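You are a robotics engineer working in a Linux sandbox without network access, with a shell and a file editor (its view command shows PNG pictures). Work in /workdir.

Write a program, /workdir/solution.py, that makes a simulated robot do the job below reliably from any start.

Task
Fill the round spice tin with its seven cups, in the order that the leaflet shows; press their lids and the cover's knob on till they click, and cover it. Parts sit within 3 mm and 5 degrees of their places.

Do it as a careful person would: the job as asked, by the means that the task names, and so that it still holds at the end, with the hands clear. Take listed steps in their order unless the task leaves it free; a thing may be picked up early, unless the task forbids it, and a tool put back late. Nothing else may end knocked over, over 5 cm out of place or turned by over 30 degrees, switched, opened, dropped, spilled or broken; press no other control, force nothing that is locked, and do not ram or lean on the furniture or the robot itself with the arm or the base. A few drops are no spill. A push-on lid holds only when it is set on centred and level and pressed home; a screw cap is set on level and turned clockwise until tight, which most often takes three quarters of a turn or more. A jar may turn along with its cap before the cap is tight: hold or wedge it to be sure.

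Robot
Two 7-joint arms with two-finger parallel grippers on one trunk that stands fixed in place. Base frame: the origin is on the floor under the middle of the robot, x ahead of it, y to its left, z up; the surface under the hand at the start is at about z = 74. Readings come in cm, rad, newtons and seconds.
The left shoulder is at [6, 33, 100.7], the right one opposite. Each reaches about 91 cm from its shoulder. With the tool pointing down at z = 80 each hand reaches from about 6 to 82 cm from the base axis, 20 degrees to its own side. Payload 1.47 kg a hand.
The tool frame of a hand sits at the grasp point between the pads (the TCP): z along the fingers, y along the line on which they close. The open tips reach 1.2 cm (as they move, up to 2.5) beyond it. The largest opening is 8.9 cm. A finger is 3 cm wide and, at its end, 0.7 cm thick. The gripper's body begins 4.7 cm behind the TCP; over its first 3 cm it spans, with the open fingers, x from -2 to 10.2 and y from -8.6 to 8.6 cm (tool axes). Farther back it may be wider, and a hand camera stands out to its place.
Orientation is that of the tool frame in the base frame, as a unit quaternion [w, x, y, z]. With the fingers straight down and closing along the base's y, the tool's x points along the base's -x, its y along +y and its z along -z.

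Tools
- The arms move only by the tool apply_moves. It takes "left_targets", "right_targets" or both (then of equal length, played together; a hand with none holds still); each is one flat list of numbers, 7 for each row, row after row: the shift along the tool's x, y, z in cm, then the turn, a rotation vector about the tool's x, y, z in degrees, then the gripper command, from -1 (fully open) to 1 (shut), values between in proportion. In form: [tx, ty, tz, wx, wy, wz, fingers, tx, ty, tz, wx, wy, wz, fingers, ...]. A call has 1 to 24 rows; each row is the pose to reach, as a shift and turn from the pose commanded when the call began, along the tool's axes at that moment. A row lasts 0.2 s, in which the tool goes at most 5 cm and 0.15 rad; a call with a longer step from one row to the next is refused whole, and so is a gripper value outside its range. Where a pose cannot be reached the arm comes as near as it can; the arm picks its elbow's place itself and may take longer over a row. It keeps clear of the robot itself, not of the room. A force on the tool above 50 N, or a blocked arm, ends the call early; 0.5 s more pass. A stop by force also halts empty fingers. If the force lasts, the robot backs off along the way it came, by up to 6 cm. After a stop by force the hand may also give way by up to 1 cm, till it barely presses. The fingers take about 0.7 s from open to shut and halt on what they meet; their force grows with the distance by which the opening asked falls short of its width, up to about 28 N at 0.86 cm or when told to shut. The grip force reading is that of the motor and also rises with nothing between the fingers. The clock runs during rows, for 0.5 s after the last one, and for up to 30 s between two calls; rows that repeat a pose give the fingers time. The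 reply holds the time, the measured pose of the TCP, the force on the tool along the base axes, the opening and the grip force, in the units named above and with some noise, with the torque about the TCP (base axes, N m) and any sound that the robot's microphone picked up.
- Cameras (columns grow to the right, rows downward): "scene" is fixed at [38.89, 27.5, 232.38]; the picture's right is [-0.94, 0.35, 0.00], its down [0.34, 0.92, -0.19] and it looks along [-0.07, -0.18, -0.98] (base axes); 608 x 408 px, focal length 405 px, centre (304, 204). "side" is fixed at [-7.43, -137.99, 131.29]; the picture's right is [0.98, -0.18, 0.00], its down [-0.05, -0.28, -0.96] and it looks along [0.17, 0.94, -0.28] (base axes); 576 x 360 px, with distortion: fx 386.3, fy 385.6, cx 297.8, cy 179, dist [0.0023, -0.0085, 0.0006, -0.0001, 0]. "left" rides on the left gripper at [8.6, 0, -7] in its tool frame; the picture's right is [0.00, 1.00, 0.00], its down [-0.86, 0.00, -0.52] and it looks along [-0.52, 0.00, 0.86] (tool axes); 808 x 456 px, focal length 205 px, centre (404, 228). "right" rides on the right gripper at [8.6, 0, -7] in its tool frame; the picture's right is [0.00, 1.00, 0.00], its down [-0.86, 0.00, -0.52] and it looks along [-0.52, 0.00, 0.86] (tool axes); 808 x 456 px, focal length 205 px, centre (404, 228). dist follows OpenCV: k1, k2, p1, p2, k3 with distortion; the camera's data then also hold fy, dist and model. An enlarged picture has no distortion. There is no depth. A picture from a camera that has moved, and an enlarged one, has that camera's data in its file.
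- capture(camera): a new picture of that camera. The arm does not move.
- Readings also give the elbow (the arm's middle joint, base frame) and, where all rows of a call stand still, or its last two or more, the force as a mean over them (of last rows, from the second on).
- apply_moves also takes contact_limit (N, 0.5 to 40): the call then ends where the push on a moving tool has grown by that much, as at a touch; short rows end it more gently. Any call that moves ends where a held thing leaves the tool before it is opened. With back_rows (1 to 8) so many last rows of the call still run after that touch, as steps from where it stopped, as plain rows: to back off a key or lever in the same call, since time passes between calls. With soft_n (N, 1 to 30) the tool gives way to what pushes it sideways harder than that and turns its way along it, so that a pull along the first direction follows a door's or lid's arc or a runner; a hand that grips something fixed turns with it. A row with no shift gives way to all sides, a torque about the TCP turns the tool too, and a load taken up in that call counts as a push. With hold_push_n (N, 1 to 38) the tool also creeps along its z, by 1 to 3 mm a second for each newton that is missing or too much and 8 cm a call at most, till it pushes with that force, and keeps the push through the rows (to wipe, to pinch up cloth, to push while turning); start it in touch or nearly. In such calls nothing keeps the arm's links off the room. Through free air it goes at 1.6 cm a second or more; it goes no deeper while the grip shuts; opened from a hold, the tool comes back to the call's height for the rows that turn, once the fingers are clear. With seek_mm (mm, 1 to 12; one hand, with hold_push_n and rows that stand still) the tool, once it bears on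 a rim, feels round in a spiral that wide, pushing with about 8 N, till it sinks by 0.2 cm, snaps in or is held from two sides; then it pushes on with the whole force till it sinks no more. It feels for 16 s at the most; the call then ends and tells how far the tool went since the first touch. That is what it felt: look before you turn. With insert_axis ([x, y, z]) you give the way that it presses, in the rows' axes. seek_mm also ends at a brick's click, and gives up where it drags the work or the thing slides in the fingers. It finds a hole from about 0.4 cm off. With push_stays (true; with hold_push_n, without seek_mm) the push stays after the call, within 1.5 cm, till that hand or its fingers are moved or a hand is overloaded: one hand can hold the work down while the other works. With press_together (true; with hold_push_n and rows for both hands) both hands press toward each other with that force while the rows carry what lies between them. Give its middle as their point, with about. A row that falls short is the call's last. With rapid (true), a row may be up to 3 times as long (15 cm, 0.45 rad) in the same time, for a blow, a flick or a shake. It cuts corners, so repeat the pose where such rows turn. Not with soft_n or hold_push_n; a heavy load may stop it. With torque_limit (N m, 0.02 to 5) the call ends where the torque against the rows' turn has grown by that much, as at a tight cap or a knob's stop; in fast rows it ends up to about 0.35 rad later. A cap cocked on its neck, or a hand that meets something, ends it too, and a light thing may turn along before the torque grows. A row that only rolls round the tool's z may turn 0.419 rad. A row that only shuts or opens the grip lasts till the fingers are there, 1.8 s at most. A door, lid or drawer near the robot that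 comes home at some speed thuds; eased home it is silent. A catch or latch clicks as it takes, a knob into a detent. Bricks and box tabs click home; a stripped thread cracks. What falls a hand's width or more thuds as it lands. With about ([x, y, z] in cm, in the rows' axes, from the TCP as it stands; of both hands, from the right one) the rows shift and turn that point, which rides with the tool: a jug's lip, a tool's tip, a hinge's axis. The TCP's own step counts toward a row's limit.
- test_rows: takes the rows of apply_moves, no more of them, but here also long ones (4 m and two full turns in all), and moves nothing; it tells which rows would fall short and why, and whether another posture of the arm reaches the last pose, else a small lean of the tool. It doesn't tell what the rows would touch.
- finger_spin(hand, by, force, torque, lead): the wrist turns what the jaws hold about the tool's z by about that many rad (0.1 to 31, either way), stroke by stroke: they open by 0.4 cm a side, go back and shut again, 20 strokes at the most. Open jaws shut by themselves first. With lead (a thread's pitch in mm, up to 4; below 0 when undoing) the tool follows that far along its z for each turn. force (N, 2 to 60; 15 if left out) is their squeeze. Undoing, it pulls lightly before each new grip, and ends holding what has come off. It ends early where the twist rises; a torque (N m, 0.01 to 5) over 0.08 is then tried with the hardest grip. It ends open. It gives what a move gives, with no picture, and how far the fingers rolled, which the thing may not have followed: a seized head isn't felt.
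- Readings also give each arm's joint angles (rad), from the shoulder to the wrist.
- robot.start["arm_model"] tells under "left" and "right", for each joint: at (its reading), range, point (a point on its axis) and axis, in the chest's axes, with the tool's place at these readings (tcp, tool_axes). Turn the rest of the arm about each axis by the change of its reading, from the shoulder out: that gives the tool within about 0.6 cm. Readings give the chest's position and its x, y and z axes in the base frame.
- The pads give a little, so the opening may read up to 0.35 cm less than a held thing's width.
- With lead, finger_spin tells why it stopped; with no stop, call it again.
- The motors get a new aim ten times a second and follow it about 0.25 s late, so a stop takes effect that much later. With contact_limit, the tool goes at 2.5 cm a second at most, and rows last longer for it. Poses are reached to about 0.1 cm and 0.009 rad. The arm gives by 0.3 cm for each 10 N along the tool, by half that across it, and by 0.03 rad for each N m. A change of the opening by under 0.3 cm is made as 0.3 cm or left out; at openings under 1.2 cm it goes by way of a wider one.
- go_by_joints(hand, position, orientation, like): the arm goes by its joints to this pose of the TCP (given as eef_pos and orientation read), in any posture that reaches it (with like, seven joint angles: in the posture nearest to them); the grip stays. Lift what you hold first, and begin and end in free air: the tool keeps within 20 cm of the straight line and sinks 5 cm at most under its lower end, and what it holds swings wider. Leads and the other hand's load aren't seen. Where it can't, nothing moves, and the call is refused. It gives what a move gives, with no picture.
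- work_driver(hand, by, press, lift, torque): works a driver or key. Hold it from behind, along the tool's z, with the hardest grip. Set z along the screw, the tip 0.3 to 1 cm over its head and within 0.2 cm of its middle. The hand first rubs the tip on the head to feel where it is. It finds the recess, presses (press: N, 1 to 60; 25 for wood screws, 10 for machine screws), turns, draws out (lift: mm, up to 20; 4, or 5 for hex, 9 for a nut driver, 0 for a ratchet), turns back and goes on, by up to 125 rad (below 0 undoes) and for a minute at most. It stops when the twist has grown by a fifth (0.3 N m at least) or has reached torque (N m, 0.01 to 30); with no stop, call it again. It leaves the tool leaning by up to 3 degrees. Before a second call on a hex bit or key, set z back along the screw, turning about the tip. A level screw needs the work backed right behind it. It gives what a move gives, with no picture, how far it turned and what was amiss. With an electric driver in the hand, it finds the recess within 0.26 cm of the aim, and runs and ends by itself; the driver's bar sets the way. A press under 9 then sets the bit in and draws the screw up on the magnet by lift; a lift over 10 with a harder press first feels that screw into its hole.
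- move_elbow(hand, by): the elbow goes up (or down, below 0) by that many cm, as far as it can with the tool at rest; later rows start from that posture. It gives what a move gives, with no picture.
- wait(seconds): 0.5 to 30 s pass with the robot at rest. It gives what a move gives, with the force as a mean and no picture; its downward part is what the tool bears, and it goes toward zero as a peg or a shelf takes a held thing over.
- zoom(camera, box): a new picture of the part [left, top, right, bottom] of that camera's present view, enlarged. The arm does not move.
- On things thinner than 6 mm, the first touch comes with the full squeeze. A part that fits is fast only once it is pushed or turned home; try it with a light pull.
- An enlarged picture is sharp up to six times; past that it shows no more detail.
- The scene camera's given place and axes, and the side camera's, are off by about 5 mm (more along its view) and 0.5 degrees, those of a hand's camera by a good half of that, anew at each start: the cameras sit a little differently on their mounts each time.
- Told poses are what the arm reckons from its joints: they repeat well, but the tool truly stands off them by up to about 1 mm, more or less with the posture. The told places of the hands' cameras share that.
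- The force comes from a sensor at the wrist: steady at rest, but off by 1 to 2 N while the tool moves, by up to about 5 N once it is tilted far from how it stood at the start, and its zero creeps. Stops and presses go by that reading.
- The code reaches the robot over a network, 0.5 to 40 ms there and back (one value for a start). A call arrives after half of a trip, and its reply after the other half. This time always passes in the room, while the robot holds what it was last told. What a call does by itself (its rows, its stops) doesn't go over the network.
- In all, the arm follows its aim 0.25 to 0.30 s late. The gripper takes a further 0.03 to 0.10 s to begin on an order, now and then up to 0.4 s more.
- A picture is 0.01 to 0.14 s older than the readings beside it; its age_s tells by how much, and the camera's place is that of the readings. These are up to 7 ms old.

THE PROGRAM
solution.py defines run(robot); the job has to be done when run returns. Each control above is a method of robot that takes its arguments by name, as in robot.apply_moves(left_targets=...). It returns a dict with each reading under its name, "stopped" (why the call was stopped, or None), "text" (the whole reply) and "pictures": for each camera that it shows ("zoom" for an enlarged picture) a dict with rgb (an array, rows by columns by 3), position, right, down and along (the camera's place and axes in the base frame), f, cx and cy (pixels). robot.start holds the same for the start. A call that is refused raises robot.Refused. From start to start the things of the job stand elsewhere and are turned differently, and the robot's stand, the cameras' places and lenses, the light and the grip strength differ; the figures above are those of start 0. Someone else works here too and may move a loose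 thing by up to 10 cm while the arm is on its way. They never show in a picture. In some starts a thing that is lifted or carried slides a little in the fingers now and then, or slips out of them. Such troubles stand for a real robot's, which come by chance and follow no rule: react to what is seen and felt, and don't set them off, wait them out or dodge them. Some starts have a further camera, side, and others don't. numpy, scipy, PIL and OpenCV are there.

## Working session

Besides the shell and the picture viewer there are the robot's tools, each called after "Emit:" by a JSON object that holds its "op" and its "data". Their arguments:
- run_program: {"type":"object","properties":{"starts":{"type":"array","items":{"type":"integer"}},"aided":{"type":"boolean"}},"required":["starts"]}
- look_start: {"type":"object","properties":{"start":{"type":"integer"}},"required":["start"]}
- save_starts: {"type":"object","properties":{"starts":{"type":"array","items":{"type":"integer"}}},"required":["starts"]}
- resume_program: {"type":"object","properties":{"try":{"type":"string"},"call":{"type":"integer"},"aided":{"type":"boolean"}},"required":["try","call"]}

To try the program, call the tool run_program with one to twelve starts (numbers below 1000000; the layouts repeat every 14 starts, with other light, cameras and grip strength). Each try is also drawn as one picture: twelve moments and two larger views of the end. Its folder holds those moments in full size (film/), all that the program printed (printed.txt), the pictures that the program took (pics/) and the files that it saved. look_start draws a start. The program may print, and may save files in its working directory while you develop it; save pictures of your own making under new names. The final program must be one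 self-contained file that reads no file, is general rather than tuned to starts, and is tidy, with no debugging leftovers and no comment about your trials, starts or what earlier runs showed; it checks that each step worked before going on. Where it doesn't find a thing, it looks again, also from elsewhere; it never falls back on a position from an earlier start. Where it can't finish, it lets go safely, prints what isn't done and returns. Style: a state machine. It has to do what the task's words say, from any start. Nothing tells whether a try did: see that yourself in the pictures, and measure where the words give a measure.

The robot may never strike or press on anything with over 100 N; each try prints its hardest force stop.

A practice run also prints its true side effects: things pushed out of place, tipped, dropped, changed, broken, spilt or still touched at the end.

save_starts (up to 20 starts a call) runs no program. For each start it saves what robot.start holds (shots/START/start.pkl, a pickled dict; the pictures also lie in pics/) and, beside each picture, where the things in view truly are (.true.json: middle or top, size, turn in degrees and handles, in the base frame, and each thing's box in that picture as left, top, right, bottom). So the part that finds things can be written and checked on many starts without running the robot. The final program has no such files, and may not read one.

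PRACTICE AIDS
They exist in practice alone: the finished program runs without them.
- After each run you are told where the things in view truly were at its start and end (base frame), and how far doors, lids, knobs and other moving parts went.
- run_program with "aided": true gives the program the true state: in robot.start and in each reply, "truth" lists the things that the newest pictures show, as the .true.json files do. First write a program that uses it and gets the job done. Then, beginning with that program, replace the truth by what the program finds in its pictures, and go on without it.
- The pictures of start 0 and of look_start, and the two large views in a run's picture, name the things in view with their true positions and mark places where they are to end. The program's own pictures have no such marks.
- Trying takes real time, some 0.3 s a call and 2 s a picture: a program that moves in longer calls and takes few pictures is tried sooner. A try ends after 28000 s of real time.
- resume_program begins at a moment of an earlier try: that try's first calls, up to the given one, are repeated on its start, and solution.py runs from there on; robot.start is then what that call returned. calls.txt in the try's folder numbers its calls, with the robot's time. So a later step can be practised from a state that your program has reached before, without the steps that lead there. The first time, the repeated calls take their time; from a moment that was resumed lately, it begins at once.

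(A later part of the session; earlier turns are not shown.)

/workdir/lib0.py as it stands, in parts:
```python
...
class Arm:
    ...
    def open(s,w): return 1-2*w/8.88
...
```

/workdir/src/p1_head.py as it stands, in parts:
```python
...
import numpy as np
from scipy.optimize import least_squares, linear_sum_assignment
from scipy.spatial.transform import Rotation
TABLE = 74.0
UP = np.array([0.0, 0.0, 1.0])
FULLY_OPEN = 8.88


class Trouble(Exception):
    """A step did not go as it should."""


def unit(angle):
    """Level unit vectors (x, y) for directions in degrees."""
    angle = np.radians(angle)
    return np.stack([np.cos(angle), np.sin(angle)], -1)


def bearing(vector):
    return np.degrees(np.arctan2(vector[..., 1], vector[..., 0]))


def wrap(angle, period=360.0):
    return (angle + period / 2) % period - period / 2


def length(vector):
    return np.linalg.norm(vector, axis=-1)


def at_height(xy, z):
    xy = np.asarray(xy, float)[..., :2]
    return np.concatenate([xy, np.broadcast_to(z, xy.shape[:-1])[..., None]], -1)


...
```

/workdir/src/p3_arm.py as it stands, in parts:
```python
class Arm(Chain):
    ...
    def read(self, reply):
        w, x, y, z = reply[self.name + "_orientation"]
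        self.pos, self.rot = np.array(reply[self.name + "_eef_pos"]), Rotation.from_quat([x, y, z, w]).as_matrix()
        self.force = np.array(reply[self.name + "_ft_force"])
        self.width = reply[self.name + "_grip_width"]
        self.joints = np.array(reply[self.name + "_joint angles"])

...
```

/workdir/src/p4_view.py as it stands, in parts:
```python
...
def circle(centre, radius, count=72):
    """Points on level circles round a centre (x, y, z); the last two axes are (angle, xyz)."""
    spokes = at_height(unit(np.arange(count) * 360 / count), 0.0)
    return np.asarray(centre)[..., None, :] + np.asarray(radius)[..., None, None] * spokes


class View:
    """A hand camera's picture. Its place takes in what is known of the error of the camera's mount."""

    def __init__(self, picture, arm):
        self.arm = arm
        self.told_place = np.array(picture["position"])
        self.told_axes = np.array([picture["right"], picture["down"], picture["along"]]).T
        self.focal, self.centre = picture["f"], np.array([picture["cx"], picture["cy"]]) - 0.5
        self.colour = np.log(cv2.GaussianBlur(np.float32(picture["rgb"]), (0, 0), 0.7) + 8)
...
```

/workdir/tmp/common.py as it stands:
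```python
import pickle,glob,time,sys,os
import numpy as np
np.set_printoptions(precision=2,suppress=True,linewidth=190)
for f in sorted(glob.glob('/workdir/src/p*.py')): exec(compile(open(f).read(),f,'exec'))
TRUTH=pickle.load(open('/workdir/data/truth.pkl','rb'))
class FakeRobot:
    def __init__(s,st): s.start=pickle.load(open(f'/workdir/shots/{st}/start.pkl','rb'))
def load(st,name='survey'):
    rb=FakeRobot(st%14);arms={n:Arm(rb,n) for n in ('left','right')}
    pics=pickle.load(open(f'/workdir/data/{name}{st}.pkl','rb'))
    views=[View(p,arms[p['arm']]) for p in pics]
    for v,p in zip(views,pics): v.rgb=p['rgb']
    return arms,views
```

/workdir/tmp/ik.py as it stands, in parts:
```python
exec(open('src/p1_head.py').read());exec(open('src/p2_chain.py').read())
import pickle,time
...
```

View /workdir/tmp/a.png

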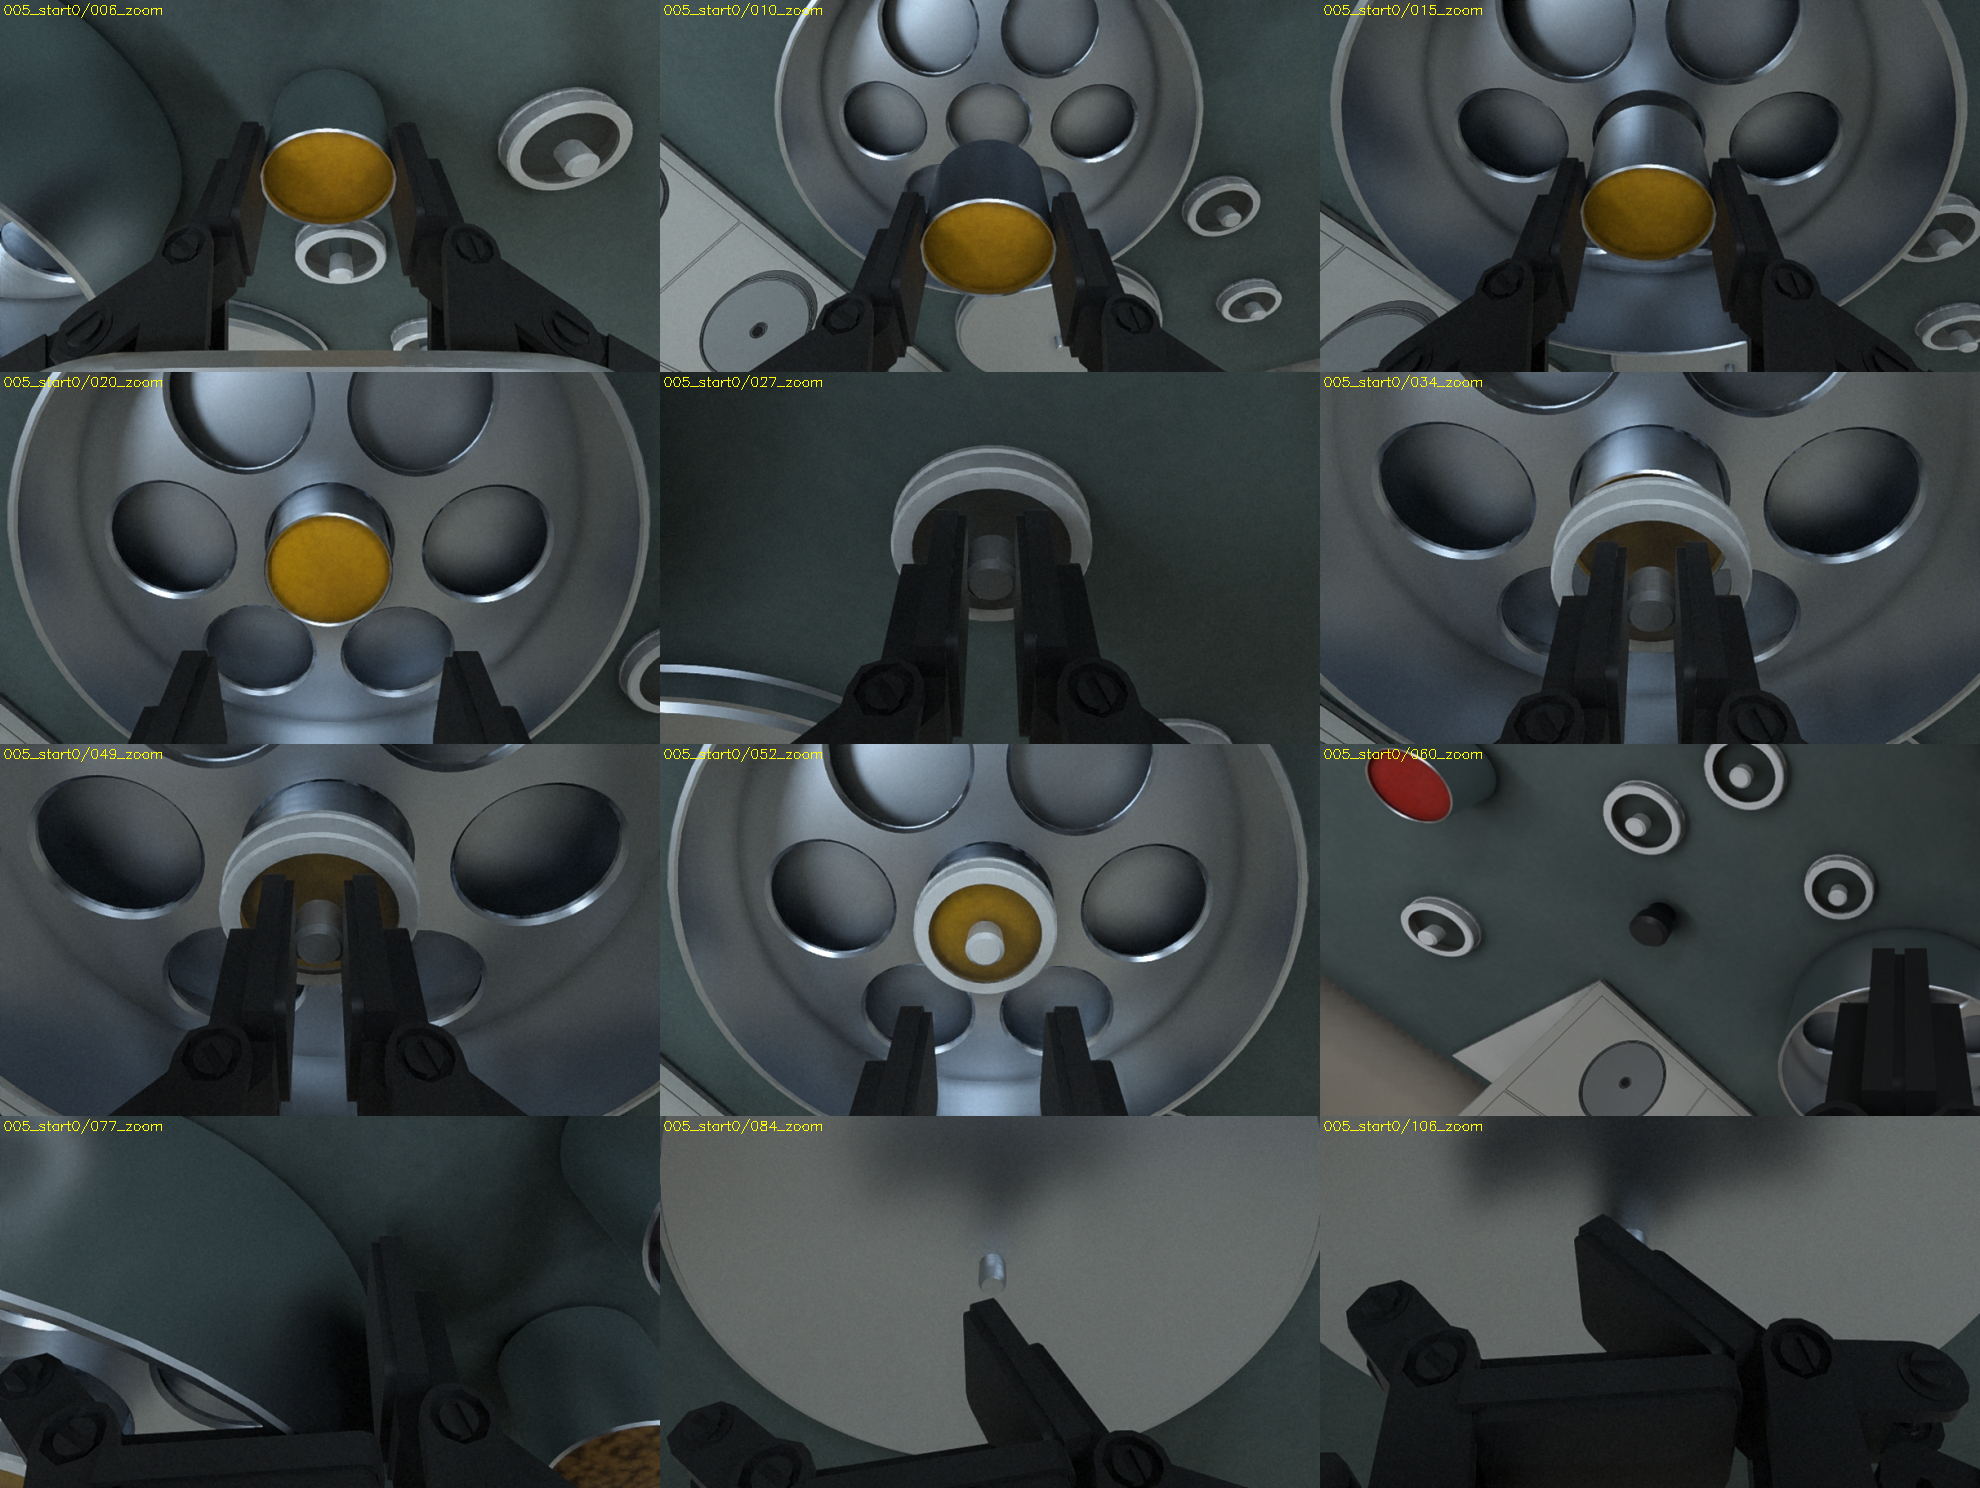

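```bash
cd /workdir; python - <<'EOF'
s=open('src/p1_head.py').read()
s=s.replace('''FULLY_OPEN = 8.88
''','''FULLY_OPEN = 8.88

# The tint of each spice: brightness, red over green and blue over green, as logarithms against the table's.
SPICES = {
    "turmeric": (0.1, 0.43, -1.44),
    "mustard": (-0.6, 0.19, 0.08),
    "urad": (0.7, 0.14, -0.07),
    "chilli": (-0.25, 1.27, -0.12),
    "cumin": (-0.1, 0.38, -0.37),
    "cardamom": (0.05, -0.12, -0.56),
    "masoor": (0.15, 0.77, -0.54),
}
TINTS = {"table": (-0.1, 0.0, 0.0), "white": (0.8, 0.11, 0.02), "black": (-0.4, 0.1, 0.06), **SPICES}

# The circle by which each kind of thing is found: its radius, its height over the thing's foot,
# and whether the picture grows brighter (1), darker (-1) or either (0) on crossing it outward.
Ring = namedtuple("Ring", "radius height contrast")
RINGS = {
    "cup": Ring(2.27, 4.0, 0),
    "lid": Ring(1.9, 0.9, 1),
    "knob": Ring(1.4, 2.6, 0),
    "cover": Ring(9.85, 1.15, -1),
    "tin": Ring(9.65, 6.55, -1),
}
''')
open('src/p1_head.py','w').write(s)
s=open('src/p4_view.py').read()
s=s[:s.index('class View')]+'''def level_grid(low, high, cell, z):
    x, y = np.meshgrid(np.arange(low[0], high[0], cell), np.arange(low[1], high[1], cell), indexing="ij")
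    return at_height(np.stack([x, y], -1), z)


def likeness(tints, name):
    """How like the named tint these are: 0 to 1."""
    tint = np.array(TINTS[name])
    spread = np.r_[0.5, [0.055 + 0.12 * length(tint[1:])] * 2]
    return np.exp(-0.5 * (((tints - tint) / spread) ** 2).sum(-1) ** 2 / 2)


Sighting = namedtuple("Sighting", "kind name xy score view")


class View:
    """A hand camera's picture. Its place takes in what is known of the error of the camera's mount."""

    def __init__(self, picture, arm):
        self.arm = arm
        self.told_place = np.array(picture["position"])
        self.told_axes = np.array([picture["right"], picture["down"], picture["along"]]).T
        self.focal, self.centre = picture["f"], np.array([picture["cx"], picture["cy"]]) - 0.5
        self.colour = np.log(cv2.GaussianBlur(np.float32(picture["rgb"]), (0, 0), 0.7) + 8)
        self.size = np.array(self.colour.shape[1::-1])
        red, green, blue = cv2.split(self.colour)
        chroma = cv2.GaussianBlur(cv2.merge([red - green, blue - green]), (0, 0), 1.3)
        self.tints = np.dstack([self.colour.mean(2), chroma])

    def frame(self):
        error = self.arm.mount_error
        return self.told_place + self.told_axes @ error[:3], self.told_axes @ cv2.Rodrigues(error[3:])[0]

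    def project(self, points):
        place, axes = self.frame()
        local = (points - place) @ axes
        return self.centre + self.focal * local[..., :2] / np.maximum(local[..., 2:], 0.01)

    def cast(self, pixels, z):
        """Where the rays of these pixels meet the level z."""
        place, axes = self.frame()
        rays = at_height((pixels - self.centre) / self.focal, 1.0) @ axes.T
        return place + rays * ((z - place[2]) / np.minimum(rays[..., 2], -0.01))[..., None]

    def shows(self, points, margin=3):
        pixels = self.project(points)
        return ((pixels > margin) & (pixels < self.size - margin)).all(-1)

    def sample(self, points, image):
        """The image's values at a two-dimensional array of points."""
        pixels = np.clip(self.project(points), -10, 2000).astype(np.float32)
        return cv2.remap(image, pixels, None, cv2.INTER_LINEAR, borderMode=cv2.BORDER_REPLICATE)

    def tint(self, centre, radii):
        """The tints, against the table's, on circles round a point: (radius, angle, tint)."""
        return self.sample(circle(centre, np.array(radii), 36), self.tints) - self.arm.table_tint

    def round_spots(self, ring, low, high):
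        """The points between two corners round which the picture's edges run in a circle like this ring."""
        cell = 0.15 if ring.radius < 5 else 0.3
        z = TABLE + ring.height
        corners = self.cast(self.size * [[0, 0], [0, 1], [1, 0], [1, 1]], z)[:, :2]
        low = np.maximum(low, corners.min(0)) - ring.radius
        high = np.minimum(high, corners.max(0)) + ring.radius
        if (high - low).min() < 2 * ring.radius:
            return []
        grid = level_grid(low, high, cell, z)
        colour = self.sample(grid, self.colour)
        dx, dy = (cv2.Sobel(colour, cv2.CV_32F, *order, scale=1 / 8) for order in ((0, 1), (1, 0)))
        xx, yy, xy = (cv2.GaussianBlur(t.mean(2), (0, 0), 0.8) for t in (dx * dx, dy * dy, dx * dy))
        weight = np.float32(self.shows(grid)) / (xx + yy + 0.035 ** 2)
        span = np.arange(-int(ring.radius / cell) - 3, int(ring.radius / cell) + 4)
        spokes = span[:, None] + 1j * span
        band = np.exp(-0.5 * ((abs(spokes) - ring.radius / cell) / 0.8) ** 2)
        kernel = band / band.sum() * np.exp(2j * np.angle(spokes))
        roundness = (cv2.filter2D((xx - yy) * weight, -1, np.float32(kernel.real))
                     + cv2.filter2D(2 * xy * weight, -1, np.float32(kernel.imag)))
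        return grid[(roundness > 0.35) & (roundness == cv2.dilate(roundness, np.ones((9, 9))))]

    def edge(self, centre, ring, band, count=72):
        """The pixels of the strongest edge within a band round a circle, spoke by spoke."""
        step = length(centre - self.told_place) / self.focal / 3
        points = circle(centre, ring.radius + np.arange(-band, band, step), count)
        slope = gaussian_filter1d(self.sample(points, self.colour), 2.5, axis=0, order=1, mode="nearest")
        strength = ring.contrast * slope.mean(2) if ring.contrast else length(slope) / 1.7
        best = strength.argmax(0), np.arange(count)
        good = (best[0] > 1) & (best[0] < len(points) - 2) & (strength[best] > 0.008) & self.shows(points).all(0)
        return self.project(points[best][good])

    def fit(self, centre, ring, bands=(0.45, 0.2)):
        """Refine a circle: its centre, its radius, and the share of it that lies on an edge."""
        circle_fit, z, share = np.r_[centre[:2], ring.radius], centre[2], 0.0
        for band in bands:
            points = self.cast(self.edge(np.r_[circle_fit[:2], z], ring._replace(radius=circle_fit[2]), band), z)[:, :2]
            if len(points) < 12:
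                return centre, ring.radius, 0.0
            result = least_squares(lambda c: np.r_[length(points - c[:2]) - c[2], 0.2 * (c[2] - ring.radius)],
                                   circle_fit, loss="cauchy", f_scale=band / 4, xtol=1e-4)
            circle_fit, share = result.x, (abs(result.fun[:-1]) < 0.1).sum() / 72
        return np.r_[circle_fit[:2], z], circle_fit[2], share

    def appraise(self, kind, centre):
        """What a round spot shows, if it is of this kind, and how much it looks the part: 0 to 1."""
        if kind == "cup":
            inside, outside = self.tint(centre, [0.5, 1.0, 1.4, 1.8]), self.tint(centre, [2.8, 3.0])
            scores = {name: likeness(inside, name).mean() - likeness(outside, name).mean() for name in SPICES}
            return max(scores.items(), key=lambda item: item[1])
        if kind == "lid":
            window, ring, outside = (likeness(self.tint(centre, r), "white") for r in ([1.5], [2.15], [3.4]))
            return kind, ring.mean() - 0.35 * window.mean() - 0.7 * outside.mean()
        if kind == "knob":
            inside, outside = self.tint(centre, [0.2, 0.6, 1.0]), self.tint(centre, [2.0])
            return kind, likeness(inside, "black").mean() * min(1, 1.6 * likeness(outside, "table").mean())
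        inside = self.tint(centre, np.linspace(2, 8, 25))
        steel = ((inside[..., 0] > -0.1) & (abs(inside[..., 1] - 0.07) < 0.15)).mean()
        plain = np.exp(-(np.abs(np.diff(inside[..., 0], axis=0)).mean() / 0.03) ** 2)
        return kind, steel * (plain if kind == "cover" else 1 - plain)

    def sightings(self, kinds, low=WORK_AREA[0], high=WORK_AREA[1]):
        """The things of these kinds that the picture shows on the table."""
        found = []
        for kind in kinds:
            ring = RINGS[kind]
            for spot in self.round_spots(ring, low, high):
                if self.appraise(kind, spot)[1] > 0.2:
                    centre, radius, share = self.fit(spot, ring)
                    name, score = self.appraise(kind, centre)
                    score *= min(1, 0.4 + share) * np.exp(-((radius - ring.radius) / 0.3) ** 2)
                    if score > 0.25:
                        found.append(Sighting(kind, name, centre[:2], score, self))
        return found

'''
open('src/p4_view.py','w').write(s)
s=open('src/p1_head.py').read()
s=s.replace("from scipy.optimize","from scipy.ndimage import gaussian_filter1d\nfrom scipy.optimize").replace("UP = np","WORK_AREA = np.array([[22.0, -60.0], [102.0, 78.0]])\nUP = np")
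open('src/p1_head.py','w').write(s)
EOF
cat >> tmp/common.py <<'EOF'
def tabletint(arms,views):
    G=level_grid([32,-40],[80,40],.5,TABLE)
    for a in arms.values():
        a.table_tint=np.median(np.vstack([v.sample(G,v.tints)[v.shows(G)] for v in views if v.arm is a]),0)
def tname(n): return 'lid' if 'lid' in n else 'knob' if 'knob' in n else 'cover' if 'cover' in n else n.split()[0]
EOF
cat > tmp/d3.py <<'EOF'
exec(open('tmp/common.py').read())
from collections import defaultdict
good=defaultdict(list);bad=defaultdict(list);miss=defaultdict(int);err=defaultdict(list)
for st in range(14):
    arms,views=load(st);views=views[:10];tabletint(arms,views);t=time.time()
    tins=[]
    for i,v in enumerate(views):
        S=v.sightings(RINGS);hit=set()
        for s in S:
            if s.kind=='tin': tins.append((s.xy.round(1),round(s.score,2)));continue
            d,j=min((np.hypot(*(s.xy-c[:2])),j) for j,(n,c) in enumerate(TRUTH[st]) if tname(n)==s.name)
            if d<1.2: good[s.name].append(s.score);hit.add(j);err[s.name].append(d)
            else: bad[s.name].append((round(float(s.score),2),st,i,*s.xy.round().astype(int).tolist()))
        for j,(n,c) in enumerate(TRUTH[st]):
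            k=tname(n);R=RINGS.get(k,RINGS['cup'])
            if j not in hit and v.shows(circle([c[0],c[1],74+R.height],R.radius)).all(): miss[k]+=1
    print(st,round(time.time()-t,1),' '.join(f'{a}{b:.2f}' for a,b in tins))
for k in good: print(k,len(good[k]),'miss',miss[k],np.percentile(good[k],[5,25,50]),'err',np.percentile(err[k],[50,95]),len(bad[k]),sorted(bad[k])[::-1][:6])
EOF
python tmp/d3.py
```

```text
0 5.8 [61.2  2. ]0.39 [62.5  0.5]0.29 [65.1  2.6]0.56 [ 12.4 -34.3]0.33 [65.3  2.2]0.58 [65.2  2.3]0.79 [64.1 -2.1]0.37 [65.2  2.2]0.70 [62.2  3.5]0.33 [64.9  2. ]0.76 [87.6  0.6]0.47 [62.1  6.9]0.31 [65.2  2.4]0.71 [65.2  2.5]0.82 [91.9 19.5]0.51 [65.   2.5]0.74
1 5.7 [63.2 -1.6]0.43 [67.6 -1.4]0.63 [67.6 -1.1]0.61 [67.3 -1.2]0.80 [67.4 -4.6]0.28 [67.5 -1.1]0.64 [64.3  0.8]0.33 [67.4 -1.1]0.84 [70.6 -4.8]0.49 [64.2  3.9]0.29 [65.5  2.2]0.26 [67.  -1.5]0.66 [67.1 -1.5]0.90 [67.1 -1.6]0.84
2 4.7 [ 14.2 -32.8]0.30 [55.7  3.3]0.46 [59.1  3.9]0.73 [ 12.4 -34.6]0.31 [59.1  3.4]0.70 [59.4  3.7]0.86 [87.8  3.8]0.53 [59.3  3.5]0.68 [59.4  3.4]0.52 [59.3  3.7]0.55 [59.1  3.9]0.52 [59.   3.7]0.38
3 5.0 [ 13.  -32.8]0.35 [54.7  5.6]0.35 [58.3  6.6]0.78 [56.6  3.5]0.38 [58.3  6.3]0.73 [58.6  6.5]0.68 [86.6 -8.6]0.49 [86.7 -9.6]0.39 [59.   6.2]0.53 [57.1  9.2]0.35 [59.3  6.4]0.56 [58.9  7. ]0.61 [58.6  7.1]0.58 [57.9 10.3]0.34 [58.5  6.9]0.48
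4 5.0 [61.3 10.7]0.27 [64.1 13.5]0.66 [63.9 13. ]0.80 [64.5 10.4]0.30 [64.2 13.4]0.84 [63.8 13.7]0.86 [60.6 16.8]0.38 [63.4 13.4]0.85 [63.7 13.4]0.93 [63.6 13.5]0.87
5 5.0 [59.8 17.7]0.58 [ 13. -34.]0.34 [60.4 18. ]0.64 [61.3 14.7]0.26 [88.5  7.8]0.53 [60.1 18. ]0.79 [12.4 33.1]0.27 [60.  18.2]0.76 [64.5 35.5]0.38 [57.8 20.6]0.57 [60. 18.]0.89 [60.4 17.8]0.71 [87.9  8.3]0.52 [60.3 18.1]0.85 [67.2 36.6]0.38
6 5.2 [62.3 31.3]0.65 [58.  30.1]0.29 [59.1 27.2]0.41 [61.7 31.1]0.69 [12.4 32.6]0.27 [62.2 31.3]0.81 [62.3 31.8]0.88 [62.3 31.8]0.42 [62.2 32. ]0.90
7 5.0 [ 14.2 -32.5]0.29 [56.3  8.4]0.32 [59.7 10.2]0.77 [ 12.4 -34.3]0.32 [58.  6.]0.38 [59.9  9.4]0.54 [60.1  9.4]0.72 [88.3 -2.3]0.45 [59.7  9.6]0.83 [82.7  3.6]0.43 [60.1  9.9]0.86 [57.6 13.1]0.47 [60.1 10.1]0.85 [60.3  9.9]0.93 [87.8 -2.5]0.45 [60.1 10.4]0.83
8 5.0 [ 14.2 -32.3]0.30 [55.9  9.2]0.28 [58.8 11.6]0.76 [ 12.3 -34.7]0.27 [59.2 11.4]0.62 [59.3 11.4]0.72 [89.   2.4]0.47 [59.3 11.5]0.55 [59.2 11.6]0.69 [56.8 14.2]0.43 [59.  11.5]0.54 [58.8 11.8]0.63 [58.7 11.6]0.52
9 4.7 [ 13.  -33.1]0.33 [58.6 11.3]0.26 [61.5 13.9]0.69 [ 12.4 -34.6]0.32 [61.6 14.1]0.76 [62.3 11.5]0.31 [88.8  0.8]0.42 [61.6 13.8]0.79 [12.4 32.6]0.27 [61.9 14. ]0.90 [62.  14.4]0.72 [61.9 14.3]0.80 [61.1 17.6]0.61 [61.8 14.4]0.69
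10 4.7 [ 14.2 -32.8]0.29 [62.6 18.2]0.55 [63.2 18.1]0.62 [63.6 14.9]0.26 [59.2 18.5]0.51 [63.1 17.7]0.75 [12.4 32.8]0.27 [63.4 17.8]0.85 [63.5 18.3]0.86 [63.5 18.2]0.86 [63.4 18.4]0.89
11 5.4 [ 13.  -33.1]0.34 [56.5  6.6]0.49 [60.1  8.3]0.84 [ 12.4 -34.6]0.32 [58.2  5.3]0.34 [60.2  8.4]0.58 [60.4  8.3]0.81 [88.1 -4.7]0.49 [60.2  8.3]0.55 [88. -7.]0.33 [60.6  8.2]0.81 [83.5  0.9]0.43 [12.4 32.9]0.27 [60.6  8.5]0.82 [57.5 11.4]0.35 [60.4  8.7]0.70 [60.6  8.7]0.88 [88.5  5.2]0.56 [60.4  8.8]0.78
12 4.5 [61.   7.7]0.29 [63.8 10.4]0.65 [64.  10.4]0.64 [64.  10.5]0.34 [64.2  9.9]0.78 [61.  12.7]0.34 [64.1 10.6]0.79 [67.8 31.2]0.35 [63.3 10.8]0.82 [64.1 10.7]0.87 [90.8  1. ]0.51 [63.5 10.9]0.82
13 4.9 [ 14.2 -32.8]0.29 [58.7 19.9]0.47 [59.1 20.5]0.68 [60.2 17.1]0.27 [87.1  8.4]0.54 [55.2 20.8]0.46 [58.6 20.4]0.79 [12.4 32.8]0.27 [58.7 20.3]0.91 [58.7 20.4]0.84 [60.1 40.9]0.26 [58.9 20.1]0.79 [86.3 24.2]0.57 [86.6  8.6]0.55 [104.7  26.3]0.35 [58.8 20.3]0.88 [61.5 41. ]0.31
cardamom 82 miss 1 [0.67 0.82 0.86] err [0.32 0.68] 1 [(0.8, 7, 7, 32, -12)]
urad 69 miss 1 [0.62 0.89 0.97] err [0.24 0.74] 74 [(0.79, 12, 8, 51, -21), (0.63, 4, 5, 23, 30), (0.6, 13, 5, 65, -2), (0.58, 12, 5, 24, 28), (0.58, 9, 5, 23, 33), (0.5, 13, 9, 79, -3)]
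mustard 67 miss 0 [0.44 0.62 0.71] err [0.32 0.58] 9 [(0.31, 13, 3, 102, -44), (0.31, 6, 3, 98, -44), (0.3, 9, 0, 65, 9), (0.29, 10, 0, 66, 14), (0.27, 6, 3, 86, 8), (0.26, 13, 0, 63, 16)]
cumin 66 miss 1 [0.53 0.75 0.89] err [0.34 0.81] 3 [(0.83, 12, 7, 59, -4), (0.44, 6, 4, 78, -60), (0.33, 0, 5, 47, 1)]
turmeric 71 miss 0 [0.55 0.79 0.85] err [0.34 0.84] 1 [(0.7, 12, 7, 47, -13)]
masoor 76 miss 1 [0.6  0.88 0.94] err [0.28 0.7 ] 3 [(0.88, 12, 8, 62, -20), (0.4, 11, 2, 61, -25), (0.33, 0, 2, 60, -29)]
lid 501 miss 8 [0.63 0.92 0.97] err [0.31 0.67] 5 [(0.9, 12, 9, 66, -12), (0.77, 12, 9, 80, -6), (0.71, 12, 9, 71, -22), (0.26, 11, 9, 103, 9), (0.26, 3, 8, 101, 21)]
knob 69 miss 4 [0.35 0.88 0.97] err [0.28 0.85] 156 [(0.53, 9, 5, 45, -1), (0.51, 13, 4, 51, -21), (0.51, 12, 7, 45, -3), (0.5, 10, 6, 49, 13), (0.49, 8, 5, 51, -6), (0.48, 12, 7, 47, -3)]
chilli 90 miss 1 [0.54 0.67 0.76] err [0.32 0.79] 1 [(0.53, 12, 9, 73, -4)]
cover 74 miss 0 [0.36 0.61 0.79] err [0.41 0.95] 3 [(0.85, 7, 5, 67, 32), (0.8, 9, 5, 69, 42), (0.54, 6, 6, 66, 56)]
```

```bash
cd /workdir; cat > src/p5_scene.py <<'EOF'

# ---------------------------------------------------------------------------------------------
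# What is on the table

def group(sightings, tolerance):
    """Sightings grouped by the thing that they show, as (score, sightings), the surest first."""
    groups = []
    for sighting in sorted(sightings, key=lambda s: -s.score):
        for members in groups:
            if members[0].name == sighting.name and length(middle(members) - sighting.xy) < tolerance:
                if all(s.view is not sighting.view for s in members):
                    members.append(sighting)
                break
        else:
            groups.append([sighting])
    return sorted(((sum(s.score for s in members[:3]), members) for members in groups), key=lambda g: -g[0])


def middle(sightings):
    return np.average([s.xy for s in sightings], axis=0, weights=[s.score for s in sightings])


def choose(sightings, wanted, tolerance, least):
    """The surest groups of sightings that fit a list of names, with no two things in one place."""
    chosen, wanted = [], list(wanted)
    for score, members in group(sightings, tolerance):
        apart = all(length(middle(members) - middle(other)) > RINGS[members[0].kind].radius + RINGS[other[0].kind].radius
                    for other in chosen)
        if score > least and apart and members[0].name in wanted:
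            wanted.remove(members[0].name)
            chosen.append(members)
    return chosen


def calibrate(arms, groups):
    """Find the errors of the cameras' mounts that make the sightings of each thing agree."""
    seen = [(i, s.view, s.view.project(s.centre), s.centre[2], s.score) for i, members in enumerate(groups) for s in members]
    things, weights = np.array([s[0] for s in seen]), np.array([s[4] for s in seen])

    def misfit(errors):
        for arm, error in zip(arms, errors.reshape(-1, 6)):
            arm.mount_error = error * MOUNT_SPREAD
        places = np.array([view.cast(pixel, z)[:2] for _, view, pixel, z, _ in seen])
        means = np.array([np.average(places[things == i], 0, weights[things == i]) for i in range(len(groups))])
        return np.r_[((places - means[things]) * weights[:, None]).ravel() / 0.05, errors]

    result = least_squares(misfit, np.zeros(6 * len(arms)), loss="soft_l1", diff_step=None)
    misfit(result.x)
    return result

EOF
python - <<'EOF'
s=open('/workdir/src/p4_view.py').read()
s=s.replace('''Sighting = namedtuple("Sighting", "kind name xy score view")
''','''class Sighting(namedtuple("Sighting", "kind name pixel score view")):
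    """A thing on the table as one picture shows it."""

    @property
    def xy(self):
        return self.view.cast(self.pixel, TABLE + RINGS[self.kind].height)[:2]
''').replace("Sighting(kind, name, centre[:2], score, self)","Sighting(kind, name, self.project(centre), score, self)")
open('/workdir/src/p4_view.py','w').write(s)
s=open('/workdir/src/p5_scene.py').read()
a=s.index('    seen = [(i, s.view');b=s.index('    result = least')
s=s[:a]+'''
    def misfit(errors):
        for arm, error in zip(arms, errors.reshape(-1, 6)):
            arm.mount_error = error * MOUNT_SPREAD
        scatter = []
        for members in groups:
            places, weights = np.array([s.xy for s in members]), np.array([s.score for s in members])
            scatter.append((places - np.average(places, 0, weights)) * weights[:, None] / 0.05)
        return np.r_[np.vstack(scatter).ravel(), errors]

'''+s[b:]
open('/workdir/src/p5_scene.py','w').write(s)
s=open('/workdir/src/p1_head.py').read()
s=s.replace("UP = np","MOUNT_SPREAD = np.array([0.3, 0.3, 0.3, 0.006, 0.006, 0.006])\nUP = np")
open('/workdir/src/p1_head.py','w').write(s)
EOF
cat > tmp/d4.py <<'EOF'
exec(open('tmp/common.py').read())
from collections import defaultdict
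WANT=[*SPICES,*['lid']*7,'knob','cover','tin']
res=defaultdict(list)
for st in range(14):
    arms,views=load(st);views=views[:10];tabletint(arms,views);t=time.time()
    S=[s for v in views for s in v.sightings(RINGS)]
    G=choose(S,WANT,1.6,1.0);calibrate(list(arms.values()),[g for g in G if g[0].kind in('cup','lid')])
    G=choose(S,WANT,.5,1.0);r=calibrate(list(arms.values()),[g for g in G if g[0].kind in('cup','lid')])
    E=[]
    for g in G:
        for s in g:
            d=s.xy-middle(g);u=middle(g)-s.view.told_place[:2];h=s.view.told_place[2]-75;res[s.kind].append([length(d),d@u/h,(u@u)/h/h])
        if g[0].kind=='tin':continue
        E.append(min((middle(g)-c[:2] for n,c in TRUTH[st] if tname(n)==g[0].name),key=length))
    E=np.array(E);cov=np.linalg.inv(r.jac.T@r.jac)
    nxt=[(round(sc,2),m[0].name) for sc,m in group(S,.5) if all(length(middle(m)-middle(g))>4 for g in G)][:2]
    print(st,len(G),'min',min((round(sum(s.score for s in g[:3]),2),g[0].name,len(g)) for g in G),nxt,'bias',E.mean(0),'max',length(E).max().round(2),'L',arms['left'].mount_error*[1,1,1,57,57,57],'R',arms['right'].mount_error*[1,1,1,57,57,57],round(time.time()-t,1))
    pickle.dump({n:a.mount_error for n,a in arms.items()},open(f'data/cal{st}.pkl','wb'))
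    pickle.dump([(g[0].kind,g[0].name,middle(g)) for g in G],open(f'data/things{st}.pkl','wb'))
print(np.sqrt(np.diag(cov))*np.tile(MOUNT_SPREAD*[1,1,1,57,57,57],2))
for k,a in res.items(): a=np.array(a);print(k,np.percentile(a[:,0],[50,90,99]),'dz',(a[:,1].sum()/a[:,2].sum()).round(3))
EOF
python tmp/d4.py | sed 's/np.float64//g'
```

```text
0 17 min ((2.22), 'cover', 4) [((0.61), 'knob'), ((0.51), 'tin')] bias [-0.07  0.02] max 0.2 L [ 0.14  0.19  0.11  0.01  0.12 -0.14] R [-0.08  0.2   0.24  0.09 -0.07 -0.14] 6.8
1 17 min ((2.59), 'tin', 8) [((0.49), 'tin'), ((0.45), 'urad')] bias [-0.08  0.02] max 0.26 L [-0.07 -0.02 -0.14  0.36 -0.05 -0.31] R [ 0.04 -0.08  0.32  0.09  0.12  0.01] 6.8
2 17 min ((2.16), 'chilli', 3) [((0.53), 'tin'), ((0.38), 'urad')] bias [-0.05 -0.1 ] max 0.38 L [ 0.05 -0.04  0.55  0.04  0.18  0.  ] R [-0.03  0.32 -0.14  0.28 -0.15 -0.14] 6.4
3 17 min ((2.19), 'tin', 8) [((0.74), 'knob'), ((0.49), 'tin')] bias [-0.09  0.07] max 0.28 L [ 0.3  -0.17  0.39 -0.24  0.09  0.49] R [-0.16  0.14 -0.28  0.    0.08  0.09] 6.4
4 17 min ((1.72), 'mustard', 4) [((0.76), 'urad'), ((0.63), 'urad')] bias [-0.06  0.11] max 0.27 L [ 0.2  -0.2  -0.39  0.03 -0.04 -0.16] R [-0.12  0.13 -0.06  0.2  -0.11 -0.1 ] 6.4
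5 17 min ((2.07), 'mustard', 5) [((0.53), 'tin'), ((0.52), 'tin')] bias [-0.08  0.13] max 0.33 L [ 0.18  0.1  -0.69  0.   -0.23 -0.14] R [-0.14  0.28 -0.12 -0.01  0.24  0.27] 6.3
6 17 min ((1.33), 'cover', 2) [((1.25), 'knob'), ((0.57), 'knob')] bias [-0.11 -0.03] max 0.84 L [ 0.11  0.42 -0.05  0.03  0.25 -0.05] R [ 0.05  0.2  -0.61 -0.18  0.2  -0.3 ] 6.7
7 17 min ((1.84), 'mustard', 5) [((0.68), 'knob'), ((0.49), 'urad')] bias [-0.07  0.15] max 0.32 L [ 0.11  0.44 -0.33  0.06  0.1   0.32] R [-0.41  0.3   0.04  0.01 -0.06  0.19] 5.5
8 17 min ((2.17), 'tin', 8) [((0.47), 'tin'), ((0.46), 'urad')] bias [-0.04  0.07] max 0.19 L [ 0.1  -0.17  0.33  0.08  0.08 -0.08] R [-0.39  0.34 -0.05  0.06  0.3   0.11] 6.3
9 17 min ((2.12), 'cumin', 4) [((0.58), 'urad'), ((0.42), 'tin')] bias [0.06 0.  ] max 0.2 L [ 0.38  0.28  0.   -0.01 -0.22  0.13] R [ 0.11 -0.02 -0.14 -0.04 -0.08  0.02] 7.5
10 17 min ((2.23), 'mustard', 5) [((0.48), 'knob'), ((0.45), 'urad')] bias [-0.03  0.12] max 0.22 L [0.06 0.36 0.04 0.09 0.23 0.11] R [-0.11  0.3   0.05  0.1   0.01  0.43] 6.6
11 17 min ((2.21), 'mustard', 5) [((0.73), 'knob'), ((0.56), 'tin')] bias [ 0.02 -0.02] max 0.18 L [ 0.12 -0.   -0.08 -0.09  0.26  0.04] R [-0.03 -0.01 -0.22 -0.13  0.01  0.39] 7.3
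12 17 min ((2.08), 'mustard', 4) [((0.63), 'knob'), ((0.58), 'urad')] bias [-0.04  0.01] max 0.55 L [ 0.28 -0.07 -0.58 -0.04  0.4  -0.28] R [0.01 0.17 0.1  0.05 0.06 0.1 ] 6.7
13 17 min ((1.77), 'lid', 2) [((0.57), 'tin'), ((0.55), 'tin')] bias [ 0.08 -0.09] max 0.42 L [ 0.09  0.   -0.07 -0.08 -0.25 -0.01] R [ 0.06  0.09 -0.36 -0.18  0.06 -0.02] 7.6
[0.05 0.08 0.04 0.1  0.05 0.04 0.08 0.09 0.05 0.12 0.09 0.05]
lid [0.05 0.11 0.19] dz 0.056
cup [0.08 0.17 0.24] dz -0.092
knob [0.08 0.16 0.22] dz -0.073
tin [0.05 0.11 0.23] dz 0.018
cover [0.15 0.29 0.37] dz -0.034
```

```bash
cd /workdir; cat > tmp/d5.py <<'EOF'
exec(open('tmp/common.py').read())
import json
for st in (0,6,12,13):
    arms,views=load(st);views=views[:10];tabletint(arms,views)
    pics=pickle.load(open(f'data/survey{st}.pkl','rb'));print(st,{k:v for k,v in pics[0].items() if k not in('rgb','pos','rot','right','down','along')},pics[5]['f'])
    S=[s for v in views for s in v.sightings(['cup','lid']) if s.score>.6]
    T=[min((np.array(c[:2]) for n,c in TRUTH[st] if tname(n)==s.name),key=lambda c:length(c-s.xy)) for s in S]
    for a in arms.values():
        O=[(s,t) for s,t in zip(S,T) if s.view.arm is a and length(t-s.xy)<2];f0=O[0][0].view.focal
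        for usef in (0,1):
            def mis(x):
                a.mount_error=x[:6]*MOUNT_SPREAD
                for v in views:
                    if v.arm is a: v.focal=f0*(1+usef*.01*x[6])
                return np.r_[np.ravel([s.xy-t for s,t in O])/.05,x*.3]
            r=least_squares(mis,np.zeros(7),loss='soft_l1');mis(r.x)
            print(' ',a.name,a.mount_error*[1,1,1,57,57,57],'df%',r.x[6].round(2),'rms',(r.fun[:-7].std()*.05).round(3),' '.join(str(np.mean([s.xy-t for s,t in O if s.view is v],0)) for v in views if any(s.view is v for s,t in O)))
EOF
python tmp/d5.py; head -12 runs/010_start12/log.txt
```

```text
0 {'position': array([ 39.38, -12.29, 118.97]), 'f': 348.2, 'cx': 404.0, 'cy': 387.9, 'age_s': 0.032, 'arm': 'right'} 348.2
  left [ 0.1   0.09  0.08 -0.11  0.17 -0.21] df% 0.0 rms 0.084 [-0.07  0.02] [-0.    0.01] [-0.05  0.09] [ 0.02 -0.02] [-0.02 -0.03]
  left [ 0.02  0.1  -0.81 -0.1   0.27 -0.2 ] df% 2.39 rms 0.07 [-0.07  0.01] [ 0.   -0.03] [-0.04  0.07] [0.01 0.01] [-0.02 -0.01]
  right [-0.03  0.15  0.22  0.04 -0.13 -0.09] df% 0.0 rms 0.073 [-0.05  0.03] [-0.04 -0.  ] [-0.02 -0.02] [0.   0.01] [-0.04 -0.01]
  right [-0.02  0.07 -0.23 -0.07 -0.13 -0.11] df% 1.18 rms 0.069 [-0.06  0.02] [-0.04  0.02] [-0.01 -0.03] [-0.01  0.  ] [-0.05 -0.02]
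6 {'position': array([ 39.34, -12.35, 118.98]), 'f': 348.2, 'cx': 404.0, 'cy': 387.9, 'age_s': 0.026, 'arm': 'right'} 348.2
  left [ 0.01  0.5  -0.03  0.16  0.35 -0.06] df% 0.0 rms 0.105 [-0.12  0.01] [-0.06 -0.03] [-0.02  0.05] [-0.11  0.04] [-0.08  0.08]
  left [ 0.02  0.44 -0.27  0.07  0.34 -0.06] df% 0.6 rms 0.104 [-0.12  0.02] [-0.05 -0.04] [-0.02  0.05] [-0.12  0.04] [-0.09  0.09]
  right [ 0.15  0.24 -0.62 -0.11  0.1  -0.25] df% 0.0 rms 0.095 [ 0.   -0.03] [0.08 0.02] [-0.02 -0.03] [-0.02 -0.04]
  right [ 0.15  0.14 -0.94 -0.24  0.1  -0.24] df% 0.77 rms 0.094 [ 0.   -0.04] [0.1  0.01] [-0.02 -0.04] [-0.02 -0.04]
12 {'position': array([ 39.33, -12.3 , 118.99]), 'f': 348.2, 'cx': 404.0, 'cy': 387.9, 'age_s': 0.04, 'arm': 'right'} 348.2
  left [ 0.33 -0.07 -0.62 -0.06  0.35 -0.25] df% 0.0 rms 0.078 [-0.02  0.02] [0.01 0.01] [0.   0.01] [0.   0.03] [ 0.   -0.03]
  left [ 0.32 -0.13 -1.11 -0.14  0.35 -0.26] df% 1.16 rms 0.074 [-0.02  0.01] [0.   0.02] [ 0.03 -0.02] [-0.    0.03] [ 0.   -0.03]
  right [ 0.04 -0.07  0.02 -0.3   0.03  0.13] df% 0.0 rms 0.097 [0.04 0.02] [-0.02  0.03] [ 0.   -0.03] [-0.03  0.05] [-0.05 -0.  ]
  right [ 0.04 -0.07 -0.01 -0.3   0.03  0.13] df% 0.08 rms 0.096 [0.04 0.02] [-0.01  0.04] [ 0.   -0.03] [-0.03  0.05] [-0.05 -0.  ]
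13 {'position': array([ 39.38, -12.3 , 119.01]), 'f': 348.2, 'cx': 404.0, 'cy': 387.9, 'age_s': 0.111, 'arm': 'right'} 348.2
  left [ 0.07 -0.07 -0.13 -0.27 -0.26  0.04] df% 0.0 rms 0.116 [ 0.1  -0.07] [ 0.2  -0.03] [-0.02 -0.  ] [ 0.   -0.13] [ 0.01 -0.14]
  left [ 0.14 -0.29 -1.19 -0.55 -0.34  0.02] df% 2.66 rms 0.111 [ 0.1  -0.06] [ 0.21 -0.  ] [ 0.01 -0.  ] [-0.01 -0.1 ] [-0.01 -0.1 ]
  right [ 0.05 -0.05 -0.46 -0.4   0.1  -0.18] df% 0.0 rms 0.093 [ 0.05 -0.03] [0.03 0.05] [-0.01 -0.02] [ 0.09 -0.  ] [-0.02  0.04]
  right [ 0.04 -0.06 -0.49 -0.41  0.1  -0.18] df% 0.08 rms 0.093 [ 0.05 -0.03] [0.03 0.06] [-0.01 -0.02] [ 0.09 -0.  ] [-0.02  0.04]
left [  42.9   15.7  105.  -168.8    0. ] [ 0.08  0.04 -0.05  0.   -0.05 -0.02  0.05] [-0.02 -0.01 -0.03]
left [ 32.   28.4 105.7 -45.    0. ] [ 0.07  0.03 -0.03  0.01 -0.04 -0.03  0.05] [-0.02  0.01 -0.03]
left [ 28.  33. 106.  -0.   0.] [ 0.01  0.   -0.    0.   -0.   -0.01  0.01] [-0.01  0.07 -0.06]
right [ 43.3 -18.5 108.7 169.9   0. ] [ 0.08  0.03 -0.06 -0.   -0.04 -0.01  0.04] [0.03 0.05 0.05]
right [ 46. -18. 112. 140.   0.] [ 0.09  0.07 -0.03  0.01 -0.07 -0.03  0.06] [-0.01  0.02  0.05]
right [ 48. -27. 110.  80.   0.] [ 0.03  0.03 -0.01  0.   -0.03 -0.01  0.03] [-0.03  0.02  0.01]
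right [ 42.9 -25.3 108.3  11.4   8.6] [ 0.06  0.03 -0.03  0.01 -0.04 -0.02  0.04] [ 0.01 -0.03 -0.02]
right [ 42. -25. 108.  -0.  10.] [ 0.01  0.01 -0.01 -0.   -0.01 -0.    0.01] [-0.02  0.06  0.01]
right [ 56.5 -14.1 108.   10.9  23.1] [-0.01  0.    0.   -0.    0.    0.01 -0.  ] [-0.02 -0.03 -0.03]
right [ 62. -10. 108.  15.  28.] [-0.   -0.01 -0.   -0.    0.01  0.01 -0.  ] [-0.01 -0.05  0.  ]
right [ 60. -26. 108. -20.  20.] [ 0.01  0.02  0.    0.   -0.03 -0.01  0.02] [0.06 0.09 0.1 ]
right [ 46.3 -29.  107.1 -11.4  11.4] [ 0.04  0.03 -0.02  0.   -0.03 -0.01  0.03] [0.05 0.01 0.01]
```

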